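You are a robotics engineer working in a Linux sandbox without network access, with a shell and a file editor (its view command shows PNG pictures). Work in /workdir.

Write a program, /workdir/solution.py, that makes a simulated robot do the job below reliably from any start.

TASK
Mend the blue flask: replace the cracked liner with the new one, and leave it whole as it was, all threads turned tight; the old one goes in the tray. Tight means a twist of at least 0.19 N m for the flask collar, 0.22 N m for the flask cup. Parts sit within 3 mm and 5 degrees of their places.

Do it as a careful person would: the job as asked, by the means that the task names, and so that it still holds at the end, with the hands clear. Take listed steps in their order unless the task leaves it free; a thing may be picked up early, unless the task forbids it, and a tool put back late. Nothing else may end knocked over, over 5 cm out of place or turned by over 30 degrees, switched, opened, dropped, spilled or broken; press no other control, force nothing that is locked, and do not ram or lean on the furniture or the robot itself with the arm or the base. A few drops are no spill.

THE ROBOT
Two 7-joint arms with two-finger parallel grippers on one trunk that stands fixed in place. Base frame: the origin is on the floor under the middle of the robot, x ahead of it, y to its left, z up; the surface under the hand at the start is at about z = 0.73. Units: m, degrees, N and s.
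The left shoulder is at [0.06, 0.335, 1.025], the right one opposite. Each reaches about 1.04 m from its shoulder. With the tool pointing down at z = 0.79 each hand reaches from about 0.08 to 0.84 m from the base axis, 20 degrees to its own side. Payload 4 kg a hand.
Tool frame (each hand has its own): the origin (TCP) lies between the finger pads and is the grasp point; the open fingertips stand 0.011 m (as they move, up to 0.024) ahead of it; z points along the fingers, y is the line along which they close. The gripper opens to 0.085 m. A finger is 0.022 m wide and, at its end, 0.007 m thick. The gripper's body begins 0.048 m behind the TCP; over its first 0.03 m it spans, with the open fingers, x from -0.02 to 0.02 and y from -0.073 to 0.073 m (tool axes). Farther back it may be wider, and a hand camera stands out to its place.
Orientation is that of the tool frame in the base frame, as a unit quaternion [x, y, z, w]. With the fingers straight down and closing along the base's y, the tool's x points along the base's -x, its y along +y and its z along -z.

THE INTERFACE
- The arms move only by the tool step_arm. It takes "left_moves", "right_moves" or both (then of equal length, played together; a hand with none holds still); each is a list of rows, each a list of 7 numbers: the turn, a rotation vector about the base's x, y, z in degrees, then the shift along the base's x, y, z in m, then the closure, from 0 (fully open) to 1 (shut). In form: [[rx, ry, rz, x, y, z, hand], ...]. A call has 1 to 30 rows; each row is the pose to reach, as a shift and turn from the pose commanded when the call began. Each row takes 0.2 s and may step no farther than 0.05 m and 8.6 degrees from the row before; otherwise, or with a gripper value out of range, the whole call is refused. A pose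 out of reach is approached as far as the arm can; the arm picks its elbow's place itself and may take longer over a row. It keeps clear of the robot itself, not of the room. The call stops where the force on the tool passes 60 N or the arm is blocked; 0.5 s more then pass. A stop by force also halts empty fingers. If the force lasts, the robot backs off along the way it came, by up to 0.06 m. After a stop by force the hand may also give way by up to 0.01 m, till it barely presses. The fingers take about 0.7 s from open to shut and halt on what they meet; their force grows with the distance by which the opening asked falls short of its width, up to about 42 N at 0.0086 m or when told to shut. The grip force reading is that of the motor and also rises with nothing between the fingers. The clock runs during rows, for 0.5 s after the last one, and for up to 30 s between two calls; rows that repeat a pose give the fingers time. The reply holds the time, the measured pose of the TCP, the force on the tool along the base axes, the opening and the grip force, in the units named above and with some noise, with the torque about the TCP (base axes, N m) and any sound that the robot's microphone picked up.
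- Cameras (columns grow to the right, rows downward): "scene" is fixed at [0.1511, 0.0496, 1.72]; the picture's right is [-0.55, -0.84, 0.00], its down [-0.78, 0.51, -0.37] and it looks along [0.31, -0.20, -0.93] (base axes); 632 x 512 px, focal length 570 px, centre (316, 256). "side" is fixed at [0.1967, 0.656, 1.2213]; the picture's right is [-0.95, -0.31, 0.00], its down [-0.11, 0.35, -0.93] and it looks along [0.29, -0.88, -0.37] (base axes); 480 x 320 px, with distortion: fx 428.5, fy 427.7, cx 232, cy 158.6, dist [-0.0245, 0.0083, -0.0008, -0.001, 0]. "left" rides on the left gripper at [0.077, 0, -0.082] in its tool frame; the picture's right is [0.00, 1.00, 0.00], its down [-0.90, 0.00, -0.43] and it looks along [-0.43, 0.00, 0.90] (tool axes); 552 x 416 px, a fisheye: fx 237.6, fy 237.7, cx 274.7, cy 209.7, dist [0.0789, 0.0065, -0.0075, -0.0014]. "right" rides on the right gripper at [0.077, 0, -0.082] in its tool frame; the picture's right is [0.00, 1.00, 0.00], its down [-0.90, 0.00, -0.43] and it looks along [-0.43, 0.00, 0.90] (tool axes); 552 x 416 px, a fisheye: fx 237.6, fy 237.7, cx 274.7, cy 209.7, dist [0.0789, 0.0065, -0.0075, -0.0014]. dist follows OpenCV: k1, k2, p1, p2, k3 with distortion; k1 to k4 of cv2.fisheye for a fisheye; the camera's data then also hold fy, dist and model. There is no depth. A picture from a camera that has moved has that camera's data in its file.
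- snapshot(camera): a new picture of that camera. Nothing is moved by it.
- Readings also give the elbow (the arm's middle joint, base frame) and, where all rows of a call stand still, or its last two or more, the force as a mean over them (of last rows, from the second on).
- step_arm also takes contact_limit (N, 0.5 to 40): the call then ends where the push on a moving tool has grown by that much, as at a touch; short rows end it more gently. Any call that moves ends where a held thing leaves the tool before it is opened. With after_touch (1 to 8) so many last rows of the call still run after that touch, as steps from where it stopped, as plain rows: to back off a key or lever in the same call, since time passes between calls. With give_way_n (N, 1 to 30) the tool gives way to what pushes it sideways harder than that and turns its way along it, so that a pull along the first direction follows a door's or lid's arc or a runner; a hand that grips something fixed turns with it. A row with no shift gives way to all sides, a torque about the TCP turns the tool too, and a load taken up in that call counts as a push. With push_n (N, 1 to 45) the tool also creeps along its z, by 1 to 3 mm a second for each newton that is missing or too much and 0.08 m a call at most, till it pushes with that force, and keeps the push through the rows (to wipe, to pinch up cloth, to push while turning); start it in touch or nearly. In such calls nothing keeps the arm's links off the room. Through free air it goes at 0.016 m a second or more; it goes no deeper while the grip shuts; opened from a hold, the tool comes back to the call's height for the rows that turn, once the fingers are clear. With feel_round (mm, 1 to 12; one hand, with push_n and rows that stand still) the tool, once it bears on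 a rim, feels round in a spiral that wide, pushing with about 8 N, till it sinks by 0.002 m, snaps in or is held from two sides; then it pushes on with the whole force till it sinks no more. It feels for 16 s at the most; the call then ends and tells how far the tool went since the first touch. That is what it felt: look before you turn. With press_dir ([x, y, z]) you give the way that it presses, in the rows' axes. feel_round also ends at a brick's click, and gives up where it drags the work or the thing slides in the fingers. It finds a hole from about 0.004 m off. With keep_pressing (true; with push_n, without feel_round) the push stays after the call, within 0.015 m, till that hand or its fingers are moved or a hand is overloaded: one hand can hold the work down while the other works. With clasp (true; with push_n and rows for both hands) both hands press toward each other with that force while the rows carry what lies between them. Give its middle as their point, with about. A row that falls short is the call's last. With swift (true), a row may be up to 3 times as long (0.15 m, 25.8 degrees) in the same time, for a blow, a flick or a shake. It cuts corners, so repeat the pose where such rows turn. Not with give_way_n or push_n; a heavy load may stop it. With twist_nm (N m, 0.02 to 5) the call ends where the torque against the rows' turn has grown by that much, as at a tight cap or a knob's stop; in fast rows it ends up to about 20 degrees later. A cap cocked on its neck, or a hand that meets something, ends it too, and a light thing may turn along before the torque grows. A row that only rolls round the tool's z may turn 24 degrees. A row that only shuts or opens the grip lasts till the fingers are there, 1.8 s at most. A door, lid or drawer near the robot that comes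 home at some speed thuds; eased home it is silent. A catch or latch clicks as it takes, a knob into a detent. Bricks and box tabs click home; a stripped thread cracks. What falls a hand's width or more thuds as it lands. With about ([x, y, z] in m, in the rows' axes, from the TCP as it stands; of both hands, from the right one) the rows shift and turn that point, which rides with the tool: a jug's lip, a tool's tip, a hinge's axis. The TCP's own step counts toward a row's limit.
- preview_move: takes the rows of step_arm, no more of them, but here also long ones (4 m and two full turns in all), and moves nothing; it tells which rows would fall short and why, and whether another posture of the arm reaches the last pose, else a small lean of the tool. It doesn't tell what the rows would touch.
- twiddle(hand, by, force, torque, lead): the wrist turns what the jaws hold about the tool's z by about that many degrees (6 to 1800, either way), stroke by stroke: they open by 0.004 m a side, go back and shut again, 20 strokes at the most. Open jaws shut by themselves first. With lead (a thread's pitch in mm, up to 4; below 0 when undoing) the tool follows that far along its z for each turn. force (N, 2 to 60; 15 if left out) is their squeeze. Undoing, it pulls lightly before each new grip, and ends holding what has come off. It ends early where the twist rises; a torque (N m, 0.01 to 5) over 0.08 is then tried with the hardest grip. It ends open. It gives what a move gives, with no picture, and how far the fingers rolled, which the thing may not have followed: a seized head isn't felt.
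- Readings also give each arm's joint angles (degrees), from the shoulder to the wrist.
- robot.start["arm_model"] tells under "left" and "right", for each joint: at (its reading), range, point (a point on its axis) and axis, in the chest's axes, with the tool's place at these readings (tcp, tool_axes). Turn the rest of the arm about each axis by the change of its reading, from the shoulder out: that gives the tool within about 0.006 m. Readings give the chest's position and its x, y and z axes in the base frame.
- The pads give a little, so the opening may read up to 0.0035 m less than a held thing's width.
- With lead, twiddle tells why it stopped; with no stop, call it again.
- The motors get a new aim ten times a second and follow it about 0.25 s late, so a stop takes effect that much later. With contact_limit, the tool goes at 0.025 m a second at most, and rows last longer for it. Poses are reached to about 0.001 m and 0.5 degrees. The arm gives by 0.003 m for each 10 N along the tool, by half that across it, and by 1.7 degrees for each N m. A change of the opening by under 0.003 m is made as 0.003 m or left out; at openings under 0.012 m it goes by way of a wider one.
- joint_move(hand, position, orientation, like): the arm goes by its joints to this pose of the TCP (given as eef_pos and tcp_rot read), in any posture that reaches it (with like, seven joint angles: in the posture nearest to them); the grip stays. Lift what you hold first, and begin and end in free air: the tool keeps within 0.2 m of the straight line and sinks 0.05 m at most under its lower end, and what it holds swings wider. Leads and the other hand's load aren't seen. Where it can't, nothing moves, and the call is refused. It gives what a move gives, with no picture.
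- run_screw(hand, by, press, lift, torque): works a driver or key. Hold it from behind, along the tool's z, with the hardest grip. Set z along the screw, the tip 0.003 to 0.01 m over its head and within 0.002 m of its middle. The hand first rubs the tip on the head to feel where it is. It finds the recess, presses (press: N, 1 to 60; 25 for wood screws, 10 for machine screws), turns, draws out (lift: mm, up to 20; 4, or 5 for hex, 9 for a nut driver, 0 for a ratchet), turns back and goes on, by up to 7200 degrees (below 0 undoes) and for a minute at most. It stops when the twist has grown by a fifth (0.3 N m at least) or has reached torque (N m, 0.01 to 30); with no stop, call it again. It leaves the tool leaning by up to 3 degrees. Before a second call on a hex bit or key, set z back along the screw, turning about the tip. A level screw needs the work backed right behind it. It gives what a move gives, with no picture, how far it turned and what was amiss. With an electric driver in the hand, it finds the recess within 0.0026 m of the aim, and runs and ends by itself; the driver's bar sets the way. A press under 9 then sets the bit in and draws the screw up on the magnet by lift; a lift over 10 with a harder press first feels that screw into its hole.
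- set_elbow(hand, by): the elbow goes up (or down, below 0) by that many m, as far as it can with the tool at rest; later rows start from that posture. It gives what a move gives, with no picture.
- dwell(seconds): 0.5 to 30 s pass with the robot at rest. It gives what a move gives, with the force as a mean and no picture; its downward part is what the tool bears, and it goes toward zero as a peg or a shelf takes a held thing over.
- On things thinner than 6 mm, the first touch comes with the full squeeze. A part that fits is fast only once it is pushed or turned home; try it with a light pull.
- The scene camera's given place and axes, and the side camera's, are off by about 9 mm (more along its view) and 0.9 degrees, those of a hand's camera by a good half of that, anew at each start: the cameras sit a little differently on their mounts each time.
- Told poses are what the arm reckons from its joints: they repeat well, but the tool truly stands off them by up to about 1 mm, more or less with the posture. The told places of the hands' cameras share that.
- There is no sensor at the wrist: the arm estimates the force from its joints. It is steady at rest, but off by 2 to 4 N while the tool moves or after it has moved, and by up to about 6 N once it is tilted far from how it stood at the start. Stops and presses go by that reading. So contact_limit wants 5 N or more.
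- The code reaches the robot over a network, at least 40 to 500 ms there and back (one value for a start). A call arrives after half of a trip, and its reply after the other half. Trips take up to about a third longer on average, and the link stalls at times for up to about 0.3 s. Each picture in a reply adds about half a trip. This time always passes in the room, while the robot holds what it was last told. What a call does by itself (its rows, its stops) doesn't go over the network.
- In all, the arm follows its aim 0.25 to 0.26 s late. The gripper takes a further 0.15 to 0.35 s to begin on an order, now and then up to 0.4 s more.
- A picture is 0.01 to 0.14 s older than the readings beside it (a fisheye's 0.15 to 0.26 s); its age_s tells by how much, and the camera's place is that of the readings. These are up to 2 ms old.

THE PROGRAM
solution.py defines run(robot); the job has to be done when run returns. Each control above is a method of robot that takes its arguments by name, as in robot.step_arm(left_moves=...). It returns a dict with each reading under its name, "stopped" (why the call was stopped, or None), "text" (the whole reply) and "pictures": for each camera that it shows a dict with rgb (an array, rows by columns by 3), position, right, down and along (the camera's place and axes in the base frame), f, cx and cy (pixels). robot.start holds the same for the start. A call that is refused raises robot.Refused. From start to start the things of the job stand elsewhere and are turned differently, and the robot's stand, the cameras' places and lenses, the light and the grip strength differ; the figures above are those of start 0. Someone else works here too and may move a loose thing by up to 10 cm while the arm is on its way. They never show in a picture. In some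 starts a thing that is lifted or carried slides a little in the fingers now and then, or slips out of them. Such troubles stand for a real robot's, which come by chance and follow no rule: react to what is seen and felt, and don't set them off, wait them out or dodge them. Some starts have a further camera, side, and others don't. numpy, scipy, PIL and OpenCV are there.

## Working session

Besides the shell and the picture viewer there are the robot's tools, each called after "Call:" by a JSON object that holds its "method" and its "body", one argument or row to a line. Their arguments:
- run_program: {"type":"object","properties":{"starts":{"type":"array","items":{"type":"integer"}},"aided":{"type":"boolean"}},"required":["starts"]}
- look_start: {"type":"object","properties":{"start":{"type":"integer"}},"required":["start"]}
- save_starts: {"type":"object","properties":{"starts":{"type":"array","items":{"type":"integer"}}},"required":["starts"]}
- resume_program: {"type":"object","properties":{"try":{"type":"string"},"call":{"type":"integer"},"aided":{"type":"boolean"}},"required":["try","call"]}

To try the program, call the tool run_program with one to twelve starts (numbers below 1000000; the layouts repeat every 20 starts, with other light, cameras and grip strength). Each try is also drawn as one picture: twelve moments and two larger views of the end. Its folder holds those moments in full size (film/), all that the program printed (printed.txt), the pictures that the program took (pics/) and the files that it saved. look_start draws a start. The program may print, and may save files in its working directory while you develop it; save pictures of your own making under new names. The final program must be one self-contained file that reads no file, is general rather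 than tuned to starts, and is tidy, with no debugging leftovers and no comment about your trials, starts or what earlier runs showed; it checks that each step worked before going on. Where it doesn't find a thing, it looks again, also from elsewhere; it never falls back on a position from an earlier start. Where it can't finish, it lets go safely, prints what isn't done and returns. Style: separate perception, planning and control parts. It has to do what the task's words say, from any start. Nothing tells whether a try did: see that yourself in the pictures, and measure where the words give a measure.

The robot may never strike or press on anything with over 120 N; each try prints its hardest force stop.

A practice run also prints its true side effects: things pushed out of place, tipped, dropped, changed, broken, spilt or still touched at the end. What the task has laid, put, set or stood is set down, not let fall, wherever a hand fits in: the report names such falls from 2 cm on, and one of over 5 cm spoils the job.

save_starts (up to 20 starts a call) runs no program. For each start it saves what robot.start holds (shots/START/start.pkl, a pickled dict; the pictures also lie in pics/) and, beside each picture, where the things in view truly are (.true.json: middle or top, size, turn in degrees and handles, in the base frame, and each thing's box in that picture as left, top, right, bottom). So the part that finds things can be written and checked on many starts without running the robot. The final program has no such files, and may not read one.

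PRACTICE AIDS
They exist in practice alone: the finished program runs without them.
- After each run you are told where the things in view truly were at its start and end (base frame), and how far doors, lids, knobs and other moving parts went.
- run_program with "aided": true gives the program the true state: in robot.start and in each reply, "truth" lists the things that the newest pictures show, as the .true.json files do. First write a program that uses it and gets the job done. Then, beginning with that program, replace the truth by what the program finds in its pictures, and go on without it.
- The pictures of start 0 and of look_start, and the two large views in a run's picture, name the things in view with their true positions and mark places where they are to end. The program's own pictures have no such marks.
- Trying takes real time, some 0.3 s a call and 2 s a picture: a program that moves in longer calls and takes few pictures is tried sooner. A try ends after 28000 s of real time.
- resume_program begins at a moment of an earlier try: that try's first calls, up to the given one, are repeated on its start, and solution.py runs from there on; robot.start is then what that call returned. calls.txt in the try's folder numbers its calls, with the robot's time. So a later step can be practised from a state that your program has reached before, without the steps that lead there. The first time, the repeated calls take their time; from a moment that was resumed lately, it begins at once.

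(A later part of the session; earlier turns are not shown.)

```bash
cd /workdir; cat src/f_job.py
```

```text
# ======================================================================================
# The job
# ======================================================================================

ATTEMPTS = 10
STROKE = 210.0              # of the wrist when it turns a thread
TIGHT, FIRM = 0.45, 0.75    # N m, with a wide margin over what either thread needs


class Job:
    """Works step by step from what is known of the scene; after a trouble it clears its hands and looks anew."""

    def __init__(self, robot):
        self.rig = Rig(robot)
        self.left, self.right = self.rig.left, self.rig.right
        self.scene = None
        self.home = None            # where the flask belongs
        self.secured = 0            # how many parts of the assembly are checked to be in place
        self.stowed = False         # whether the old liner is checked to be in the tray

    # ---- looking

    def tour(self, attempt):
        """Pictures of the table from many sides, taken with both hands."""
        hands, views = (self.left, self.right), []
        for hand in hands:
            position, roll = hand.position + 0.02 * UP, -100 * hand.arm.side
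            hand.change_posture(position, hand.arm.down(position, roll), hand.arm.upright_joints(position, roll))
        for poses in zip(*(hand.arm.survey_poses(attempt) for hand in hands)):
            self.rig.move(dict(zip(hands, poses)), settle=True)
            views += [hand.look() for hand in hands]
        self.rig.move({hand: hand.arm.rest_pose() for hand in hands})
        return views

    def survey(self, attempt):
        views = self.tour(attempt)
        if self.scene is None:
            for hand in (self.left, self.right):
                hand.camera.wood = learn_wood([view for view in views if view.camera is hand.camera])
            table, patches = calibrate(views)
            say('cal', table, self.left.camera.mount, self.left.camera.wood, self.right.camera.mount, self.right.camera.wood)
            if patches < 200:
                raise Trouble("the table top is not seen well enough")
            scene = read_scene(views, table, [OLD_LINER, COLLAR, STOPPER, CUP], {})
        else:
            scene = read_scene(views, self.scene.table, self.scene.fitted, self.scene.loose)
        if scene is None:
            raise Trouble("the flask or the tray is not found")
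        self.scene, self.stowed = scene, False
        say('scene', [p.name for p in scene.fitted], scene.flask.xy, {p.name: q.xy for p, q in scene.loose.items()})

    def watch(self, views):
        """Follows the things that have been moved, as far as the views show them; tells whether any was."""
        scene = self.scene
        tray = find_tray(views, scene.table, scene.tray)
        moved, scene.tray = tray is not scene.tray, tray
        for part, known in list(scene.loose.items()):
            pose = track(part, views, known, partial(scene.vacant, part))
            if pose and np.linalg.norm(pose.xy - known.xy) > 0.01:
                scene.loose[part], moved = pose, True
                say('MOVED', part.name, known.xy, pose.xy)
        if scene.hold is None:
            pose = track(flask_shape(scene.fitted), views, scene.flask, None)
            if pose and np.linalg.norm(pose.xy - scene.flask.xy) > 0.01:
                say('MOVED flask', scene.flask.xy, pose.xy)
                scene.flask, moved = pose, True
        return moved

    def fly(self, hand, position, orientation):
        """Takes an empty hand up, over to a place and down to it."""
        height = max(self.scene.table + TRAVEL_HEIGHT, position[2])
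        if np.linalg.norm(hand.position[:2] - position[:2]) > 0.015:
            if hand.position[2] < height - 0.01:
                hand.go(at(hand.position, height))
            hand.raise_elbow()
            hand.go(at(position, height), orientation)
        if np.linalg.norm(hand.position - position) > 0.003 or abs(hand.orientation - orientation).max() > 0.02:
            hand.go(position, orientation, 0.02)

    def check_hold(self):
        """Makes sure that the flask still stands upright in the left hand; gives that hand's view."""
        view = self.left.look()
        if self.left.follow_load(view)[1]:
            raise Trouble("the flask has tilted in the left hand")
        return view

    def measure_flask(self):
        """Finds the held flask's axis from two opposite sides, which cancels and corrects the camera's error."""
        scene, hand, views = self.scene, self.right, []
        shape = flask_shape(scene.fitted)
        above = at(scene.flask.xy, scene.table + TRAVEL_HEIGHT - 0.01)
        for roll in (90, -90):
            self.fly(hand, above, RIGHT.down(above, roll))
            views.append(hand.look())
        side_view = self.check_hold()
        first, second = (fit(shape, [view], scene.flask, sliding(0.006)) for view in views)
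        say('flask', [p.name for p in scene.fitted], first.xy, second.xy, round(first.quality, 2), round(second.quality, 2))
        if min(first.quality, second.quality) < SEEN or np.linalg.norm(first.xy - second.xy) > 0.008:
            raise Trouble("the flask does not look as it should")
        scene.flask = Pose((first.foot + second.foot) / 2, UP)
        views[0].trim(scene.flask.foot - first.foot)
        views[1].place(hand.camera.mount)
        if not scene.fitted:
            side_view.trim(scene.flask.foot - fit(CASING, [side_view], scene.flask, sliding(0.005, 0.004)).foot)
            self.left.note_load()
        self.watch(views)

    def seen_at(self, part, lift):
        """Whether the holding hand's camera shows a threaded part at a lift over its place on the flask."""
        seat = self.scene.flask.foot + part.seat * UP
        pose = fit(part, [self.left.look()], Pose(seat + 0.007 * UP, UP), sliding(0.002, 0.010))
        say('height', part.name, pose.foot - seat, round(pose.quality, 2))
        return pose.quality > 0.18 and pose.foot[2] - seat[2] < lift + 0.0025

    def locate(self, hand, part):
        """Hovers over a loose part till a second look confirms its place; gives the orientation for the grip."""
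        scene = self.scene
        if part not in scene.loose:
            raise Trouble(f"the {part.name} is not found")
        for attempt in range(5):
            known = scene.loose[part]
            plan = plan_grip(scene, hand.arm, part, known.foot)
            if plan is None:
                raise Trouble(f"the {part.name} cannot be gripped where it stands")
            orientation = plan[1]
            hover = max(known.foot[2] + part.height + 0.07, scene.table + TRAVEL_HEIGHT * (attempt == 0))
            self.fly(hand, at(grip_position(part, known.foot, orientation), hover), orientation)
            pose = track(part, [hand.look()], known, partial(scene.vacant, part))
            if pose is None:
                raise Trouble(f"the {part.name} is not where it was")
            scene.loose[part] = Pose(scene.ground(pose.xy), UP)
            if attempt and np.linalg.norm(pose.xy - known.xy) < 0.004:
                return orientation
        raise Trouble(f"the {part.name} does not keep its place")

    # ---- moving parts

    def close_on(self, hand, part, foot, orientation):
        """Comes down over a part with open fingers and grips it."""
        position = grip_position(part, foot, orientation)
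        hand.set_gap(open_gap(part))
        hand.go(at(position, foot[2] + part.height + 0.03), orientation, 0.02)
        if hand.feel(position - hand.position, 9.0):
            raise Trouble(f"the fingers met something on the way to the {part.name}")
        hand.grip(part, foot)

    def pick_up(self, hand, part):
        orientation = self.locate(hand, part)
        self.close_on(hand, part, self.scene.loose[part].foot, orientation)
        del self.scene.loose[part]
        hand.note_load()

    def carry(self, hand, xy, orientation, height):
        """Lifts the held part till its foot is at least at a height, and takes it over a place."""
        start = hand.load_pose
        route = plan_route(self.scene, hand.arm, hand.load.part, start.xy, xy, height)
        if route is None:
            raise Trouble(f"there is no free way for the {hand.load.part.name}")
        waypoints, z = route
        hand.bring(at(start.xy, z), hand.orientation, 0.02)
        hand.raise_elbow()
        for point in waypoints[:-1]:
            hand.bring(at(point, z), hand.arm.down(point, hand.roll, hand.load.lean))
        hand.bring(at(xy, z), orientation)

    def let_go(self, hand):
        if hand.load:
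            hand.set_gap(open_gap(hand.load.part))
        hand.go(at(hand.position, max(self.scene.table + TRAVEL_HEIGHT, hand.position[2] + 0.04)))

    def set_down(self, hand, wish=None):
        """Carries the held part to a place that is seen to be free, low if one is wished, and stands it there."""
        scene, part = self.scene, hand.load.part
        height = scene.over_flask if wish is None else hand.load_pose.foot[2] + LOW_CARRY
        for _ in range(5):
            plan = plan_set_down(scene, hand.arm, hand.load, wish)
            if plan is None:
                raise Trouble(f"there is no room to set the {part.name} down")
            foot, orientation = plan
            self.carry(hand, foot[:2], orientation, height)
            view = hand.look()
            if self.watch([view]):
                wish = None
            elif not hand.follow_load(view)[1]:
                break
        else:
            raise Trouble("things do not keep their places")
        if hand.load_pose.foot[2] > foot[2] + 0.05:
            hand.bring(foot + 0.04 * UP, orientation, 0.02)
        above = hand.lower(foot[2])
        say('down', part.name, hand.load_pose.foot - foot)
        if abs(above) > 0.016:
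            raise Trouble(f"something is in the way of the {part.name}")
        scene.loose[part] = Pose(at(hand.load_pose.xy, foot[2]), UP)
        self.let_go(hand)

    # ---- holding the flask

    def take_hold(self):
        scene, left = self.scene, self.left
        plan = plan_work(scene)
        if plan is None:
            raise Trouble("there is no room to hold the flask")
        hold, moves = plan
        say('hold', hold, [(part.name, arm.side, place) for part, arm, place in moves])
        for part, arm, place in moves:
            hand = left if arm is LEFT else self.right
            self.pick_up(hand, part)
            self.set_down(hand, place)
            hand.go(*arm.rest_pose())
            hand.set_gap(FULL_GAP)
        left.change_posture(*SIDEWAYS_REST, SIDEWAYS_JOINTS)
        position, orientation = scene.hold_pose(scene.flask.xy, hold.azimuth, STANDOFF)
        left.go(at(position, scene.table + TRAVEL_HEIGHT), orientation)
        start = scene.flask.xy
        if self.watch([self.right.look(), left.look()]) or not hold_fits(scene, hold, 0.0):
            raise Trouble("something has been moved")
        scene.hold = hold
        self.grasp_flask((STANDOFF, STANDOFF / 2))
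        if self.home is None:
            self.home = start
        if hold.lift:
            self.shift_flask(hold)

    def grasp_flask(self, stations):
        """Looks at the flask from stations on the way in, and closes the left hand round it."""
        scene, left, views = self.scene, self.left, []
        for back in stations:
            left.go(*scene.hold_pose(scene.flask.xy, scene.hold.azimuth, back), step=0.025)
            views.append(left.look())
            pose = fit(flask_shape(scene.fitted), views, scene.flask, sliding(0.005 if back else 0.012))
            say('side', pose.foot - scene.flask.foot, round(pose.quality, 2))
            if pose.quality < SEEN:
                raise Trouble("the flask is not where it was")
            scene.flask = pose
        if left.feel(scene.hold_pose(scene.flask.xy, scene.hold.azimuth)[0] - left.position, 9.0):
            raise Trouble("the fingers met something on the way to the flask")
        left.grip(BARREL, scene.flask.foot)
        left.note_load()

    def shift_flask(self, way):
        """Carries the flask to a spot, lets it find its feet and grips it anew."""
        scene, left = self.scene, self.left
        for xy in (scene.flask.xy, way.spot):
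            left.bring(at(xy, scene.table + way.lift), left.orientation, 0.015)
        above = left.lower(scene.table)
        say('shift', above)
        scene.flask = Pose(at(left.load_pose.xy, scene.table), UP)
        left.set_gap(FULL_GAP)
        self.grasp_flask((0.0,))

    def release_flask(self):
        """Opens the left hand, draws it back from the flask and raises it."""
        scene, left = self.scene, self.left
        if left.load and left.load_pose.foot[2] > scene.table + 0.005:
            left.lower(scene.table)
            scene.flask = Pose(at(left.load_pose.xy, scene.table), UP)
        left.set_gap(FULL_GAP)
        ahead = at(heading(scene.hold.azimuth), 0.0)
        back = np.clip(STANDOFF - (scene.flask.foot - left.position) @ ahead, 0.0, STANDOFF)
        left.go(left.position - back * ahead, step=0.02)
        scene.hold = None
        left.go(at(left.position, scene.table + TRAVEL_HEIGHT))

    def put_flask_back(self):
        """Brings the flask back to its place, if it was shifted and the way is free, and lets go of it."""
        scene = self.scene
        self.right.go(*RIGHT.rest_pose())
        if np.linalg.norm(scene.flask.xy - self.home) > 0.02:
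            way = plan_return(scene, self.home)
            if way:
                self.shift_flask(way)
        self.release_flask()
        self.home = None

    # ---- threads

    def regrip(self, part, undone, roll):
        """Opens, rolls the wrist and takes a threaded part again; undone is how far it stands from tight."""
        hand = self.right
        foot = self.scene.flask.foot + (part.seat + np.clip(part.pitch * undone / 360, 0, part.thread)) * UP
        hand.set_gap(open_gap(part))
        if hand.orientation[2, 2] < -0.999 and abs(roll - hand.roll) > 30:
            hand.turn(roll - hand.roll, 18)
        hand.go(foot + part.grip_height * UP, RIGHT.down(foot, roll))
        hand.grip(part, foot)

    def unscrew(self, part):
        """Turns a part stroke by stroke till a light pull lifts it."""
        hand = self.right
        for undone in STROKE * np.arange(1, 9):
            if hand.turn(STROKE, 7.5, part.pitch * STROKE / 360):
                raise Trouble(f"the {part.name} does not turn")
            if part.pitch * (undone - 45) / 360 > part.thread:
                before = hand.position
                if self.pull_free(7.0):
                    return
                say('still on', part.name, undone)
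                hand.go(before)
            self.regrip(part, undone, -STROKE / 2)
        raise Trouble(f"the {part.name} does not come off")

    def twist(self, samples):
        """The torque between the two hands about the vertical, as both feel it."""
        total = 0.0
        for sample in range(samples):
            if sample:
                self.rig.call("dwell", seconds=0.5)
            total += self.right.reading("ft_torque")[2] - self.left.reading("ft_torque")[2]
        return total / (2 * samples)

    def tighten(self, slack, undone):
        """Turns on in small steps; tells whether it is tight, which takes a firmer twist short of the thread's end."""
        start = self.right.roll
        for _ in range(14):
            self.right.turn(-1.5, 1.5)
            say('tight', round(self.right.roll, 1), round(self.twist(1) - slack, 2))
            needed = TIGHT if start - self.right.roll > undone + 5 else FIRM
            if self.twist(1) - slack > needed and self.twist(4) - slack > TIGHT:
                return True
        return False

    def screw_on(self, part):
        hand = self.right
        undone = 360 * part.thread / part.pitch
        self.regrip(part, undone, STROKE / 2)
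        slack = self.twist(4)
        for _ in range(16):
            if hand.roll < 20 - STROKE / 2:
                self.regrip(part, undone, STROKE / 2)
            start, room = hand.roll, hand.roll + STROKE / 2
            angle, pace = (undone - 40, 7.2) if undone > 60 else (75, 2.5)
            stopped = hand.turn(-min(angle, room), pace, push_n=5, twist_nm=0.32)
            say('screw', part.name, stopped, round(undone - start + hand.roll), hand.position, round(slack, 2))
            if stopped and self.tighten(slack, undone - start + hand.roll):
                say('TIGHT at', round(undone - start + hand.roll))
                return
            undone -= start - hand.roll
        raise Trouble(f"the {part.name} does not get tight")

    # ---- taking apart and putting together

    def pull_free(self, force):
        """Tries the gripped part with a light pull; tells whether it came off the flask."""
        hand, part = self.right, self.right.load.part
        hand.note_load()
        self.scene.fitted.remove(part)
        if hand.feel(0.012 * UP, force):
            self.scene.fitted.append(part)
            return False
        return True

    def take_off(self, part):
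        scene, hand = self.scene, self.right
        self.measure_flask()
        foot = scene.flask.foot + part.seat * UP
        self.close_on(hand, part, foot, RIGHT.down(foot, -STROKE / 2 if part.pitch else -90))
        if part.pitch:
            self.unscrew(part)
        elif not self.pull_free(15.0):
            raise Trouble(f"the {part.name} is stuck")
        self.set_down(hand)

    def seat(self, part):
        """Lowers the held part into its place, feeling for the way in where it catches on a rim."""
        hand = self.right
        for attempt in range(3):
            if attempt:
                hand.feel_round(0.002 + 0.002 * attempt)
            above = hand.lower(self.scene.table + part.seat + part.thread)
            say('seat', part.name, round(above, 4), hand.load_pose.xy - self.scene.flask.xy)
            if above < (0.003 if part.pitch else 0.011):
                return
            if part.pitch and above < 0.02 and self.seen_at(part, part.thread):
                return
        raise Trouble(f"the {part.name} does not go into its place")

    def put_on(self, part):
        scene, hand = self.scene, self.right
        self.measure_flask()
        self.pick_up(hand, part)
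        orientation = RIGHT.down(scene.flask.xy, STROKE / 2 if part.pitch else 0, hand.load.lean)
        self.carry(hand, scene.flask.xy, orientation, scene.over_flask)
        sunk, turned = hand.follow_load(hand.look())
        if turned or sunk > 0.008:
            self.set_down(hand)
            return
        self.check_hold()
        self.seat(part)
        scene.fitted.append(part)
        if part.pitch:
            self.screw_on(part)
        self.let_go(hand)
        if part.pitch and not self.seen_at(part, 0.0):
            raise Trouble(f"the {part.name} has not gone all the way down")
        self.secured += 1

    def stow_old_liner(self):
        """Sees that the old liner stands in the tray, and takes it there if it does not."""
        scene, hand = self.scene, self.right
        self.locate(hand, OLD_LINER)
        self.watch([hand.look()])
        self.stowed = scene.tray.outside(scene.loose[OLD_LINER].xy) < -0.02
        if self.stowed:
            self.let_go(hand)
        else:
            self.pick_up(hand, OLD_LINER)
            self.set_down(hand)

    # ---- the whole

    def next_step(self):
        """What is to be done next; None once the job is done."""
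        scene, whole = self.scene, self.secured == len(ASSEMBLY)
        if OLD_LINER in scene.loose and not scene.in_tray(scene.loose[OLD_LINER].xy):
            return self.stow_old_liner
        if whole and not self.stowed:
            return self.stow_old_liner
        if whole and self.home is None:
            return None
        if scene.hold is None:
            return self.take_hold
        if whole:
            return self.put_flask_back
        if len(scene.fitted) > self.secured:
            return partial(self.take_off, scene.fitted[-1])
        return partial(self.put_on, ASSEMBLY[self.secured])

    def clear_hands(self):
        """Stands down what is carried, lets go of the flask and brings both hands up to rest."""
        scene = self.scene
        for hand in (self.right, self.left):
            if hand.points_down:
                if hand.load and hand.load.part not in scene.fitted:
                    self.set_down(hand)
                elif hand.closure == 1.0 and not hand.load:
                    hand.set_gap(min(hand.gap + 0.02, FULL_GAP))
                self.let_go(hand)
                hand.go(*hand.arm.rest_pose())
                hand.set_gap(FULL_GAP)
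            else:
                if scene.hold:
                    self.release_flask()
                hand.go(*SIDEWAYS_REST)

    def give_up(self):
        """Lets go of everything as gently as it can, and tells what is not done."""
        scene = self.scene
        for hand in (self.right, self.left) if scene else ():
            with suppress(Trouble):
                if hand.points_down and hand.load and hand.load.part not in scene.fitted:
                    hand.lower(scene.table)
                    self.let_go(hand)
        with suppress(Trouble):
            if scene:
                self.clear_hands()
        for part in ASSEMBLY[self.secured:]:
            print(f"Not done: the {part.name} is not known to be in place on the flask.")
        if not self.stowed:
            print("Not done: the cracked liner is not known to be in the tray.")

    def mend(self):
        for attempt in range(ATTEMPTS):
            try:
                if self.scene:
                    self.clear_hands()
                self.survey(attempt)
                for _ in range(30):
                    step = self.next_step()
                    if step is None:
                        print("Done: the flask is mended and the cracked liner is in the tray.")
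                        return
                    step()
            except Trouble as trouble:
                print(f"Trouble: {trouble}.")
                say('TROUBLE', trouble)
        self.give_up()


def run(robot):
    Job(robot).mend()
```

```bash
cd /workdir; cat src/e_control.py
```

```text
# ======================================================================================
# Control: the two hands
# ======================================================================================

class Trouble(Exception):
    """A step did not work."""


@dataclass
class Load:
    """A part in a hand, with its pose in the tool frame and the pose that the hand's camera last made of it."""
    part: Shape
    pose: Pose
    seen: Pose = None

    @property
    def lean(self):
        """Of the hand, when the part is upright."""
        return np.degrees(np.arctan2(self.pose.axis[0], -self.pose.axis[2]))


class Rig:
    """The robot with its newest readings."""

    def __init__(self, robot):
        self.robot, self.readings = robot, dict(robot.start)
        self.left, self.right = Hand(self, "left"), Hand(self, "right")

    def call(self, name, **arguments):
        try:
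            reply = getattr(self.robot, name)(**arguments)
        except self.robot.Refused as refusal:
            raise Trouble(f"{name} was refused: {refusal}") from refusal
        self.readings.update(reply)
        return reply

    def move(self, goals, step=0.035, settle=False, **options):
        """Takes hands along straight lines to {hand: (position, orientation)}; tells whether it was stopped."""
        legs = {hand: hand.leg(*goal) for hand, goal in goals.items()}
        count = int(max(1, *(np.ceil(max(np.linalg.norm(shift) / step, (abs(spin) + np.linalg.norm(tilt)) / 8))
                             for shift, spin, tilt in legs.values())))
        shares, done = [*np.arange(1, count + 1) / count] + [1.0] * settle, 0.0
        for first in range(0, len(shares), 20):
            batch, rows = shares[first:first + 20], {}
            for hand, (shift, spin, tilt) in legs.items():
                turns = [Rotation.from_rotvec(share * spin * UP, degrees=True)
                         * Rotation.from_rotvec(share * tilt, degrees=True) for share in (done, *batch)]
                rows[hand.name + "_moves"] = [
                    [*(turn * turns[0].inv()).as_rotvec(degrees=True), *(shift * (share - done)), hand.closure]
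                    for share, turn in zip(batch, turns[1:])]
            if self.call("step_arm", **{key: np.array(r).tolist() for key, r in rows.items()}, **options)["stopped"]:
                return True
            done = batch[-1]
        return False


class Hand:
    """One arm with its gripper and camera."""

    def __init__(self, rig, name):
        self.rig, self.name, self.arm = rig, name, LEFT if name == "left" else RIGHT
        self.camera, self.closure, self.load = Camera(), 0.0, None

    def reading(self, key):
        return np.array(self.rig.readings[f"{self.name}_{key}"], float)

    @property
    def position(self):
        return self.reading("eef_pos")

    @property
    def orientation(self):
        return Rotation.from_quat(self.reading("tcp_rot")).as_matrix()

    @property
    def roll(self):
        return self.arm.roll(self.position, self.orientation)

    @property
    def points_down(self):
        return self.orientation[2, 2] < -0.5

    @property
    def gap(self):
        return float(self.reading("finger_gap"))

    def look(self):
        return View(self.rig.call("snapshot", camera=self.name)["pictures"][self.name], self.camera, self.gap)

    # ---- the arm

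    def leg(self, position, orientation):
        """Shift, turn about the vertical and remaining tilt to a pose; the wrist goes the way round that is open."""
        now, spin = self.orientation, 0.0
        if max(now[2, 2], orientation[2, 2]) < -0.7:
            wrist = -self.arm.side * self.reading("joint angles")[6]
            roll = wrist + wrap(self.arm.roll(self.position, now) - wrist)
            spin = (self.arm.roll(position, orientation) + self.arm.bearing(position)
                    - roll - self.arm.bearing(self.position))
        tilt = Rotation.from_matrix(rotation(-spin * UP) @ orientation @ now.T).as_rotvec(degrees=True)
        return position - self.position, spin, tilt

    def change_posture(self, position, orientation, joints):
        self.rig.call("joint_move", hand=self.name, position=[float(v) for v in position],
                      orientation=Rotation.from_matrix(orientation).as_quat().tolist(),
                      like=[float(v) for v in joints])

    def go(self, position, orientation=None, step=0.035):
        """Moves through free air and checks that it arrives."""
        orientation = self.orientation if orientation is None else orientation
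        stopped = self.rig.move({self: (position, orientation)}, step, settle=True)
        self.check_load()
        if stopped:
            raise Trouble(f"the {self.name} hand was stopped: {self.rig.readings['stopped']}")
        if np.linalg.norm(self.position - position) > 0.006:
            raise Trouble(f"the {self.name} hand fell short of a pose")

    def feel(self, shift, force):
        """Moves slowly by a shift, or till it touches something; tells whether it did."""
        touched = self.rig.move({self: (self.position + shift, self.orientation)}, 0.004, contact_limit=force)
        self.check_load()
        return touched

    def feel_round(self, width):
        """Presses on and searches in a small spiral for the way down."""
        self.rows([(0, 0)] * 2, push_n=8, feel_round=1000 * width)

    def rows(self, rows, **options):
        """Plays rows of turn about the vertical and rise; tells whether it was stopped."""
        moves = [[0.0, 0.0, float(turn), 0.0, 0.0, float(rise), self.closure] for turn, rise in rows]
        return bool(self.rig.call("step_arm", **{self.name + "_moves": moves}, **options)["stopped"])

    def turn(self, angle, pace, rise=0.0, **options):
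        """Rolls about the vertical by pace degrees a row; tells whether it was stopped."""
        count = int(np.ceil(abs(angle) / pace))
        return self.rows(np.outer(np.arange(1, count + 1) / count, (angle, rise)), **options)

    def raise_elbow(self):
        """Brings the elbow back up, where it stays clear of what stands beside the robot."""
        highest = self.arm.elbow_and_wrist(self.position, self.orientation)
        if highest and np.linalg.norm(highest[0] - self.reading("elbow")) > 0.07:
            self.rig.call("set_elbow", hand=self.name, by=float(highest[0][2] - self.reading("elbow")[2]))

    # ---- the fingers and what they hold

    def set_gap(self, gap):
        closure = float(np.clip(1 - gap / FULL_GAP, 0.0, 1.0))
        if closure != self.closure:
            self.closure, self.load = closure, None
            self.rows([(0, 0)])

    def grip(self, part, foot):
        """Shuts the fingers, which centres it between them, on a part that stands upright at foot."""
        self.set_gap(0.0)
        if not self.spans(part):
            raise Trouble(f"the {self.name} hand did not get hold of the {part.name}")
        pose = self.in_tool(Pose(foot, UP))
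        self.load = Load(part, Pose(pose.foot * (1, 0, 1), pose.axis))

    def spans(self, part):
        return -0.005 < self.gap - part.width < 0.003

    def check_load(self):
        if self.load and not self.spans(self.load.part):
            part, self.load = self.load.part, None
            raise Trouble(f"the {part.name} has slipped out of the {self.name} hand")

    def in_tool(self, pose):
        return Pose((pose.foot - self.position) @ self.orientation, pose.axis @ self.orientation)

    def in_base(self, pose):
        return Pose(self.position + self.orientation @ pose.foot, self.orientation @ pose.axis)

    @property
    def load_pose(self):
        return self.in_base(self.load.pose)

    def note_load(self):
        """Notes how the camera shows the freshly gripped part, so that a later slide can be told."""
        view, part = self.look(), self.load.part
        pose = fit(part, [view], self.load_pose, sliding(0.004, 0.003))
        self.load.seen = self.in_tool(fit_slide(part, view, pose, self.position, self.orientation[:, 1]))
        say('note', part.name, self.load.seen.foot - self.load.pose.foot, self.load.seen.axis, round(pose.quality, 2))

    def follow_load(self, view):
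        """Corrects the held part's pose if it has slid between the fingers; gives how far it sank and turned."""
        load, before = self.load, self.in_base(self.load.seen)
        now = fit_slide(load.part, view, before, self.position, self.orientation[:, 1])
        turn = np.degrees(np.cross(before.axis, now.axis))
        shift = now.foot - before.moved(0.0, turn, self.position).foot
        say('slide', load.part.name, round(-shift[2] * 1000, 1), round(turn @ self.orientation[:, 1], 1), round(now.quality, 2))
        turn, shift = turn * (np.linalg.norm(turn) > 3.5), shift * (shift[2] < -0.003)
        load.pose, load.seen = (self.in_tool(pose.moved(shift, turn, self.position)) for pose in (self.load_pose, before))
        return -shift[2], np.linalg.norm(turn)

    def bring(self, foot, orientation, step=0.025):
        """Moves so that the foot of the held part comes to a place."""
        self.go(foot - orientation @ self.load.pose.foot, orientation, step)

    def lower(self, floor):
        """Lowers the held part till it bears on something; gives how far its foot then is over a floor."""
        for _ in range(2):
            self.feel((floor - 0.012 - self.load_pose.foot[2]) * UP, 6.0)
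            if self.load_pose.foot[2] < floor + 0.003:
                break
        return self.load_pose.foot[2] - floor
```

```bash
cd /workdir; cat src/a_head.py src/b_view.py
```

```text
"""Mend the blue flask: swap its cracked liner for the new one and screw it together again.

The left hand holds the casing from the side while the right hand works from above.
The file has five parts: known shapes, perception, planning, control and the job itself.
Lengths are in metres and angles in degrees, in the robot's base frame.
"""
from contextlib import suppress
from dataclasses import dataclass, replace
from functools import cached_property, partial
from itertools import chain, combinations, islice

import cv2
import numpy as np
from scipy import ndimage
from scipy.spatial.transform import Rotation


def say(*a):
    pass


# ======================================================================================
# Known shapes
# ======================================================================================

TABLE_GUESS = 0.73
UP = np.array([0.0, 0.0, 1.0])
FULL_GAP = 0.085
CAMERA_IN_TOOL = np.array([0.077, 0.0, -0.082])
CAMERA_AXES_IN_TOOL = np.array([[0.0, 1.0, 0.0], [-0.902, 0.0, -0.432], [-0.432, 0.0, 0.902]])


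def wrap(angle):
    return (angle + 180.0) % 360.0 - 180.0


def heading(angle):
    return np.array([np.cos(np.radians(angle)), np.sin(np.radians(angle))])


def rotation(vector):
    return Rotation.from_rotvec(vector, degrees=True).as_matrix()


def at(xy, z):
    return np.array([xy[0], xy[1], z], float)


@dataclass(frozen=True)
class Shape:
    """A round part. Its outline and its circular edges (the top one first) are (radius, height over its foot)."""
    name: str
    outline: tuple
    rings: tuple
    colour: str
    grip_height: float = 0.0    # of the tool's centre over the foot
    width: float = 0.0          # where it is gripped
    seat: float = 0.0           # of its foot over the casing's foot, when it is in place
    pitch: float = 0.0          # of its thread

    @property
    def height(self):
        return self.outline[-1][1]

    @property
    def radius(self):
        return max(radius for radius, _ in self.outline)

    @property
    def thread(self):
        """How far over its place the part rests before it is screwed on."""
        return 0.006 if self.pitch else 0.0

    def radius_at(self, height):
        radii, heights = np.transpose(self.outline)
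        return np.interp(height, heights, radii, left=0.0, right=0.0)


def in_millimetres(*pairs):
    return tuple((a / 1000, b / 1000) for a, b in pairs)


CASING = Shape("casing", in_millimetres((32.5, 0), (32.5, 126), (29.5, 126.1), (29.5, 138), (26.3, 138.1), (26.3, 150)),
               in_millimetres((24, 150), (26.3, 150), (32.5, 126), (32.5, 0)), "blue", 0.085, 0.065)
BARREL = replace(CASING, outline=CASING.outline[:2], rings=CASING.rings[2:])    # what the cup leaves in view
NEW_LINER = Shape("new liner",
                  in_millimetres((21, 0), (23, 4), (23, 140), (22, 146), (19.5, 151.5), (16.5, 155), (16.5, 174)),
                  in_millimetres((13.3, 174), (16.5, 174), (16.5, 155)), "dark", 0.180, 0.033, 0.008)
OLD_LINER = replace(NEW_LINER, name="cracked liner")
COLLAR = Shape("collar", in_millimetres((29, 0), (29, 22), (20.3, 31), (20.3, 37.5)),
               in_millimetres((20.3, 37.5), (17.3, 37.5), (29, 22), (29, 0)), "black", 0.026, 0.058, 0.138, 0.003)
STOPPER = Shape("stopper", in_millimetres((12.5, 0), (13, 14.9), (19, 15), (19, 29), (17, 31)),
                in_millimetres((18.3, 30.3), (19, 15)), "red", 0.0345, 0.038, 0.167)
CUP = Shape("cup", in_millimetres((32.5, 0), (32.5, 38), (28.2, 76.5), (27, 79), (25, 80)),
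            in_millimetres((27, 79), (32.5, 0)), "cream", 0.044, 0.065, 0.126, 0.004)
ASSEMBLY = (NEW_LINER, COLLAR, STOPPER, CUP)
PARTS = (OLD_LINER, *ASSEMBLY)
TRAY_SIZE = np.array([0.23, 0.13, 0.03])
TRAY_FLOOR = 0.004


def flask_shape(parts):
    """The casing with these parts in place, as one shape."""
    parts = [CASING, *parts]
    corners = sorted({round(part.seat + height, 5) for part in parts for _, height in part.outline})
    heights = [corners[0]] + [h + d for h in corners[1:-1] for d in (-1e-6, 1e-6)] + [corners[-1] - 1e-6]
    outline = tuple((max(float(part.radius_at(h - part.seat)) for part in parts), h) for h in heights)
    parts.sort(key=lambda part: -part.seat - part.height)
    rings = tuple((radius, part.seat + height) for part in parts for radius, height in part.rings)
    return Shape("flask", outline, rings, parts[0].colour)


def hand_boxes(gap):
    """The fingers and the palm as boxes (low corner, high corner) in the tool frame, at a finger gap."""
    tip = 0.0245 - 0.0135 * (gap / FULL_GAP) ** 3
    half = gap / 2
    boxes = [((-0.030, -0.040, -0.090), (0.030, 0.040, -0.064))]
    for side in (-1, 1):
        for inner, outer, back, front, width in ((half, half + 0.010, tip - 0.040, tip, 0.011),
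                                                 (half + 0.004, half + 0.031, tip - 0.062, tip - 0.040, 0.016),
                                                 (half / 2 + 0.008, half + 0.031, -0.085, tip - 0.055, 0.020)):
            low, high = sorted((side * inner, side * outer))
            boxes.append(((-width, low, back), (width, high, front)))
    return np.array(boxes)


def box_points(box, step):
    """Points on the faces of a box."""
    axes = [np.linspace(low, high, int(np.ceil((high - low) / step)) + 1) for low, high in zip(*box)]
    points = np.stack(np.meshgrid(*axes, indexing="ij"), -1).reshape(-1, 3)
    return points[(np.isclose(points, box[0]) | np.isclose(points, box[1])).any(1)]


# ======================================================================================
# Perception: pictures and the calibration of the hand cameras
# ======================================================================================

def ramp(value, low, high):
    """0 at low and beyond, 1 at high and beyond."""
    return np.clip((value - low) / (high - low), 0.0, 1.0)


class Camera:
    """What is learnt about a hand camera: how it sits on its mount and how it sees wood."""

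    def __init__(self):
        self.mount = np.zeros(6)
        self.wood = np.zeros(2)


class View:
    """One picture of a hand camera, placed in the base frame."""

    def __init__(self, picture, camera, gap):
        self.picture, self.camera, self.gap = picture, camera, gap
        self.told_origin = np.array(picture["position"], float)
        self.told_axes = Rotation.from_matrix([picture[k] for k in ("right", "down", "along")]).as_matrix()
        self.focal = np.array([picture["f"], picture["fy"]])
        self.centre = np.array([picture["cx"], picture["cy"]])
        self.log = cv2.GaussianBlur(np.log(picture["rgb"].astype(np.float32) + 8), (0, 0), 0.7)
        self.place(camera.mount)

    def place(self, mount):
        self.origin = self.told_origin + mount[3:] @ self.told_axes
        self.axes = rotation(mount[:3]).T @ self.told_axes
        self.clear = self.unhidden()

    def trim(self, shift):
        """Corrects the camera's mount so that what this view shows appears moved by a shift."""
        self.camera.mount[3:] += self.told_axes @ shift
        self.place(self.camera.mount)

    def distort(self, angle):
        return angle * np.polyval([*self.picture["dist"][::-1], 1.0], angle * angle)

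    def project(self, points):
        local = (points - self.origin) @ self.axes.T
        spread = np.hypot(local[..., 0], local[..., 1]) + 1e-9
        angle = np.minimum(np.arctan2(spread, local[..., 2]), 1.45)
        return self.centre + self.focal * local[..., :2] * (self.distort(angle) / spread)[..., None]

    def bearings(self, pixels):
        """Unit rays through pixels, in the camera's own axes."""
        flat = (pixels - self.centre) / self.focal
        spread = np.linalg.norm(flat, axis=-1) + 1e-9
        angles = np.linspace(0, 1.4, 600)
        angle = np.interp(spread, self.distort(angles), angles)
        return np.concatenate([flat * (np.sin(angle) / spread)[..., None], np.cos(angle)[..., None]], -1)

    def read(self, image, pixels):
        """Values of an image at pixels of any shape; zero outside it."""
        flat = pixels.reshape(-1, 2).astype(np.float32)
        padded = np.resize(flat, (-(-len(flat) // 1024), 1024, 2))
        values = cv2.remap(image, padded, None, cv2.INTER_LINEAR)
        return values.reshape(-1, *image.shape[2:])[:len(flat)].reshape(*pixels.shape[:-1], *image.shape[2:])

    def unhidden(self):
        """1 where the picture shows the room, 0 on the hand's own fingers and outside the lens."""
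        mask = np.zeros(self.log.shape[:2], np.uint8)
        cv2.circle(mask, tuple(self.centre.round().astype(int)), 268, 1, -1)
        for box in hand_boxes(self.gap):
            points = (box_points(box, 0.01) - CAMERA_IN_TOOL) @ CAMERA_AXES_IN_TOOL.T
            pixels = self.project(self.told_origin + points @ self.told_axes)
            cv2.fillConvexPoly(mask, cv2.convexHull(pixels.round().astype(np.int32)), 0)
        return cv2.erode(mask, np.ones((5, 5)), borderValue=0).astype(np.float32)

    @cached_property
    def chroma(self):
        """Red against green and green against blue."""
        return -np.diff(cv2.GaussianBlur(self.log, (0, 0), 0.8), axis=2)

    @cached_property
    def tones(self):
        """Brightness and two colour differences, for finding edges."""
        mix = np.array([[0.33, 0.34, 0.33], [1.0, -1.0, 0.0], [0.0, 1.0, -1.0]], np.float32)
        tones = cv2.GaussianBlur(self.picture["rgb"].astype(np.float32) @ mix.T, (0, 0), 0.8)
        return tones * (130 / max(np.percentile(tones[..., 0][self.clear > 0], 80), 30)).astype(np.float32)

    @cached_property
    def colours(self):
        """How much each pixel looks like each material, from 0 to 1."""
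        red, yellow = np.moveaxis(self.chroma - self.camera.wood.astype(np.float32), 2, 0)
        wood = ramp(yellow, -0.28, -0.16) * ramp(yellow, 0.30, 0.20) * ramp(abs(red), 0.17, 0.10)
        light = self.log[..., 1]
        shade = light - np.percentile(light[self.clear > 0], 80)
        pale = ramp(yellow, -0.14, -0.24) * ramp(yellow, -0.85, -0.75) * ramp(abs(red + 0.12), 0.26, 0.18)
        return {"wood": wood,
                "blue": ramp(yellow, -0.62, -0.78) * ramp(red, -0.18, -0.30),
                "red": ramp(red, 0.25, 0.45),
                "cream": pale * ramp(yellow + red, -0.72, -0.58) * ramp(shade, -0.9, -0.5),
                "pale": pale,
                "dull": pale * ramp(shade, 0.25, -0.1),
                "black": ramp(yellow, -0.15, -0.3) * ramp(shade, -0.4, -0.8),
                "dark": ramp(yellow, -0.1, -0.25) * (0.4 + 0.6 * ramp(shade, -0.4, -1.2))}


class Grid:
    """Square cells over the part of the table that the hands can work on."""

    def __init__(self, step, low=(0.12, -0.66), high=(0.92, 0.66)):
        self.step, self.low = step, np.array(low)
        self.xy = np.stack(np.meshgrid(*[np.arange(a, b, step) for a, b in zip(low, high)], indexing="ij"), -1)

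    def points(self, z):
        return np.dstack([self.xy, np.full(self.xy.shape[:2], z)])

    def read(self, image, xy):
        cells = np.moveaxis((np.asarray(xy) - self.low) / self.step, -1, 0)
        values = ndimage.map_coordinates(image, cells.reshape(2, -1), order=1, mode="nearest")
        return values.reshape(cells.shape[1:])


def learn_wood(views):
    """The commonest colour of the table top in the pictures of one camera."""
    points = Grid(0.01, (0.36, -0.3), (0.56, 0.3)).points(TABLE_GUESS)
    samples = []
    for view in views:
        pixels = view.project(points)
        samples.append(view.read(view.chroma, pixels)[view.read(view.clear, pixels) > 0.99])
    samples = np.concatenate(samples)
    return np.median(samples[samples[:, 1] > np.percentile(samples[:, 1], 45)], axis=0)


def grain_map(view, grid, table):
    """The wood grain as seen from straight above, and where it is seen well."""
    points = grid.points(table)
    pixels = view.project(points)
    light = view.read(view.log.mean(2), pixels)
    near = np.linalg.norm(points - view.origin, axis=2) < 1.55 * (view.origin[2] - table)
    good = ((view.read(view.colours["wood"] * view.clear, pixels) > 0.5) & near).astype(np.float32)
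    good = cv2.erode(cv2.medianBlur(good, 5), np.ones((5, 5)))
    mean = cv2.GaussianBlur(light * good, (0, 0), 3.5) / (cv2.GaussianBlur(good, (0, 0), 3.5) + 1e-6)
    return cv2.GaussianBlur(np.clip(light - mean, -0.08, 0.08) * good, (0, 0), 0.7), good


def match_grain(first, second, reach, half=20):
    """Cells of the first grain map, where they lie in the second, and the 2x2 weight of each match."""
    (grain_a, good_a), (grain_b, good_b) = first, second
    shared = cv2.blur(good_a * good_b, (2 * half + 1,) * 2)
    edge, matches = half + reach, []
    for row in range(edge, shared.shape[0] - edge - 1, 3 * half // 2):
        for col in range(edge, shared.shape[1] - edge - 1, 3 * half // 2):
            if shared[row, col] < 0.75:
                continue
            score = cv2.matchTemplate(grain_b[row - edge:row + edge + 1, col - edge:col + edge + 1],
                                      grain_a[row - half:row + half + 1, col - half:col + half + 1],
                                      cv2.TM_CCORR_NORMED)
            i, j = np.unravel_index(score.argmax(), score.shape)
            if score[i, j] < 0.45 or min(i, j) == 0 or max(i, j) == 2 * reach:
                continue
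            s = score[i - 1:i + 2, j - 1:j + 2].astype(float)
            cross = (s[0, 2] + s[2, 0] - s[0, 0] - s[2, 2]) / 4
            curve = np.array([[2 * s[1, 1] - s[0, 1] - s[2, 1], cross], [cross, 2 * s[1, 1] - s[1, 0] - s[1, 2]]])
            if np.linalg.eigvalsh(curve)[0] < 0.01:
                continue
            peak = np.linalg.solve(curve, [(s[2, 1] - s[0, 1]) / 2, (s[1, 2] - s[1, 0]) / 2])
            if abs(peak).max() < 1.5:
                cell = np.array([row, col])
                matches.append((cell, cell + peak + (i - reach, j - reach),
                                np.linalg.cholesky(curve / np.trace(curve) * 2).T))
    return matches


def calibrate(views):
    """Fits the cameras' mounts and the table's height so that the grain agrees between the views.

    Returns the table's height and the number of grain patches that agree within a millimetre.
    """
    cameras = list({id(view.camera): view.camera for view in views}.values())
    owner = np.array([cameras.index(view.camera) for view in views])
    told_origin = np.array([view.told_origin for view in views])
    told_axes = np.array([view.told_axes for view in views])
    mount_spread = np.array([0.6, 0.6, 0.6, 0.004, 0.004, 0.004])
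    pose_spread = np.array([0.04, 0.04, 0.04, 0.0003, 0.0003, 0.0003])
    grid, unknowns = Grid(0.0016), np.zeros(1 + 6 * len(cameras) + 6 * len(views))

    def unpack(x):
        mounts = x[1:1 + 6 * len(cameras)].reshape(-1, 6) * mount_spread
        return TABLE_GUESS + 0.001 * x[0], mounts, mounts[owner] + x[-6 * len(views):].reshape(-1, 6) * pose_spread

    def misfit(x):
        table, _, poses = unpack(x)
        origins = told_origin + np.einsum("ni,nij->nj", poses[:, 3:], told_axes)
        axes = np.einsum("nji,njk->nik", rotation(poses[:, :3]), told_axes)
        rays = np.einsum("mpi,mpij->mpj", bearings, axes[pairs])
        hits = origins[pairs] + rays * ((table - origins[pairs][..., 2]) / rays[..., 2])[..., None]
        return np.einsum("mij,mj->mi", weights, hits[:, 0, :2] - hits[:, 1, :2])

    for reach in (14, 4):
        table = unpack(unknowns)[0]
        maps = [grain_map(view, grid, table) for view in views]
        pairs, bearings, weights = [], [], []
        for pair in combinations(range(len(views)), 2):
            for *cells, weight in match_grain(maps[pair[0]], maps[pair[1]], reach):
                pairs.append(pair)
                weights.append(weight)
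                bearings.append([views[k].bearings(views[k].project(at(grid.low + grid.step * cell, table)))
                                 for k, cell in zip(pair, cells)])
        if len(pairs) < 30:
            return table, 0
        pairs, bearings, weights = np.array(pairs), np.array(bearings), np.array(weights)
        for tolerance in (0.006, 0.002, 0.0008, 0.0005):
            errors = misfit(unknowns)
            trust = 1 / np.sqrt(1 + (errors ** 2).sum(1, keepdims=True) / tolerance ** 2) / (1.5 * tolerance)
            slopes = np.array([((misfit(unknowns + 1e-3 * step) - errors) * trust).ravel() / 1e-3
                               for step in np.eye(len(unknowns))])
            unknowns = unknowns - np.linalg.solve(slopes @ slopes.T + np.eye(len(unknowns)),
                                                  slopes @ (errors * trust).ravel() + unknowns)
        table, mounts, _ = unpack(unknowns)
        for camera, mount in zip(cameras, mounts):
            camera.mount = mount
        for view in views:
            view.place(view.camera.mount)
    say('calib', len(pairs), np.median(np.linalg.norm(misfit(unknowns), axis=1)) * 1000, unknowns[-6 * len(views):].reshape(-1, 6).std(0))
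    return table, int((np.linalg.norm(misfit(unknowns), axis=1) < 0.001).sum())
```

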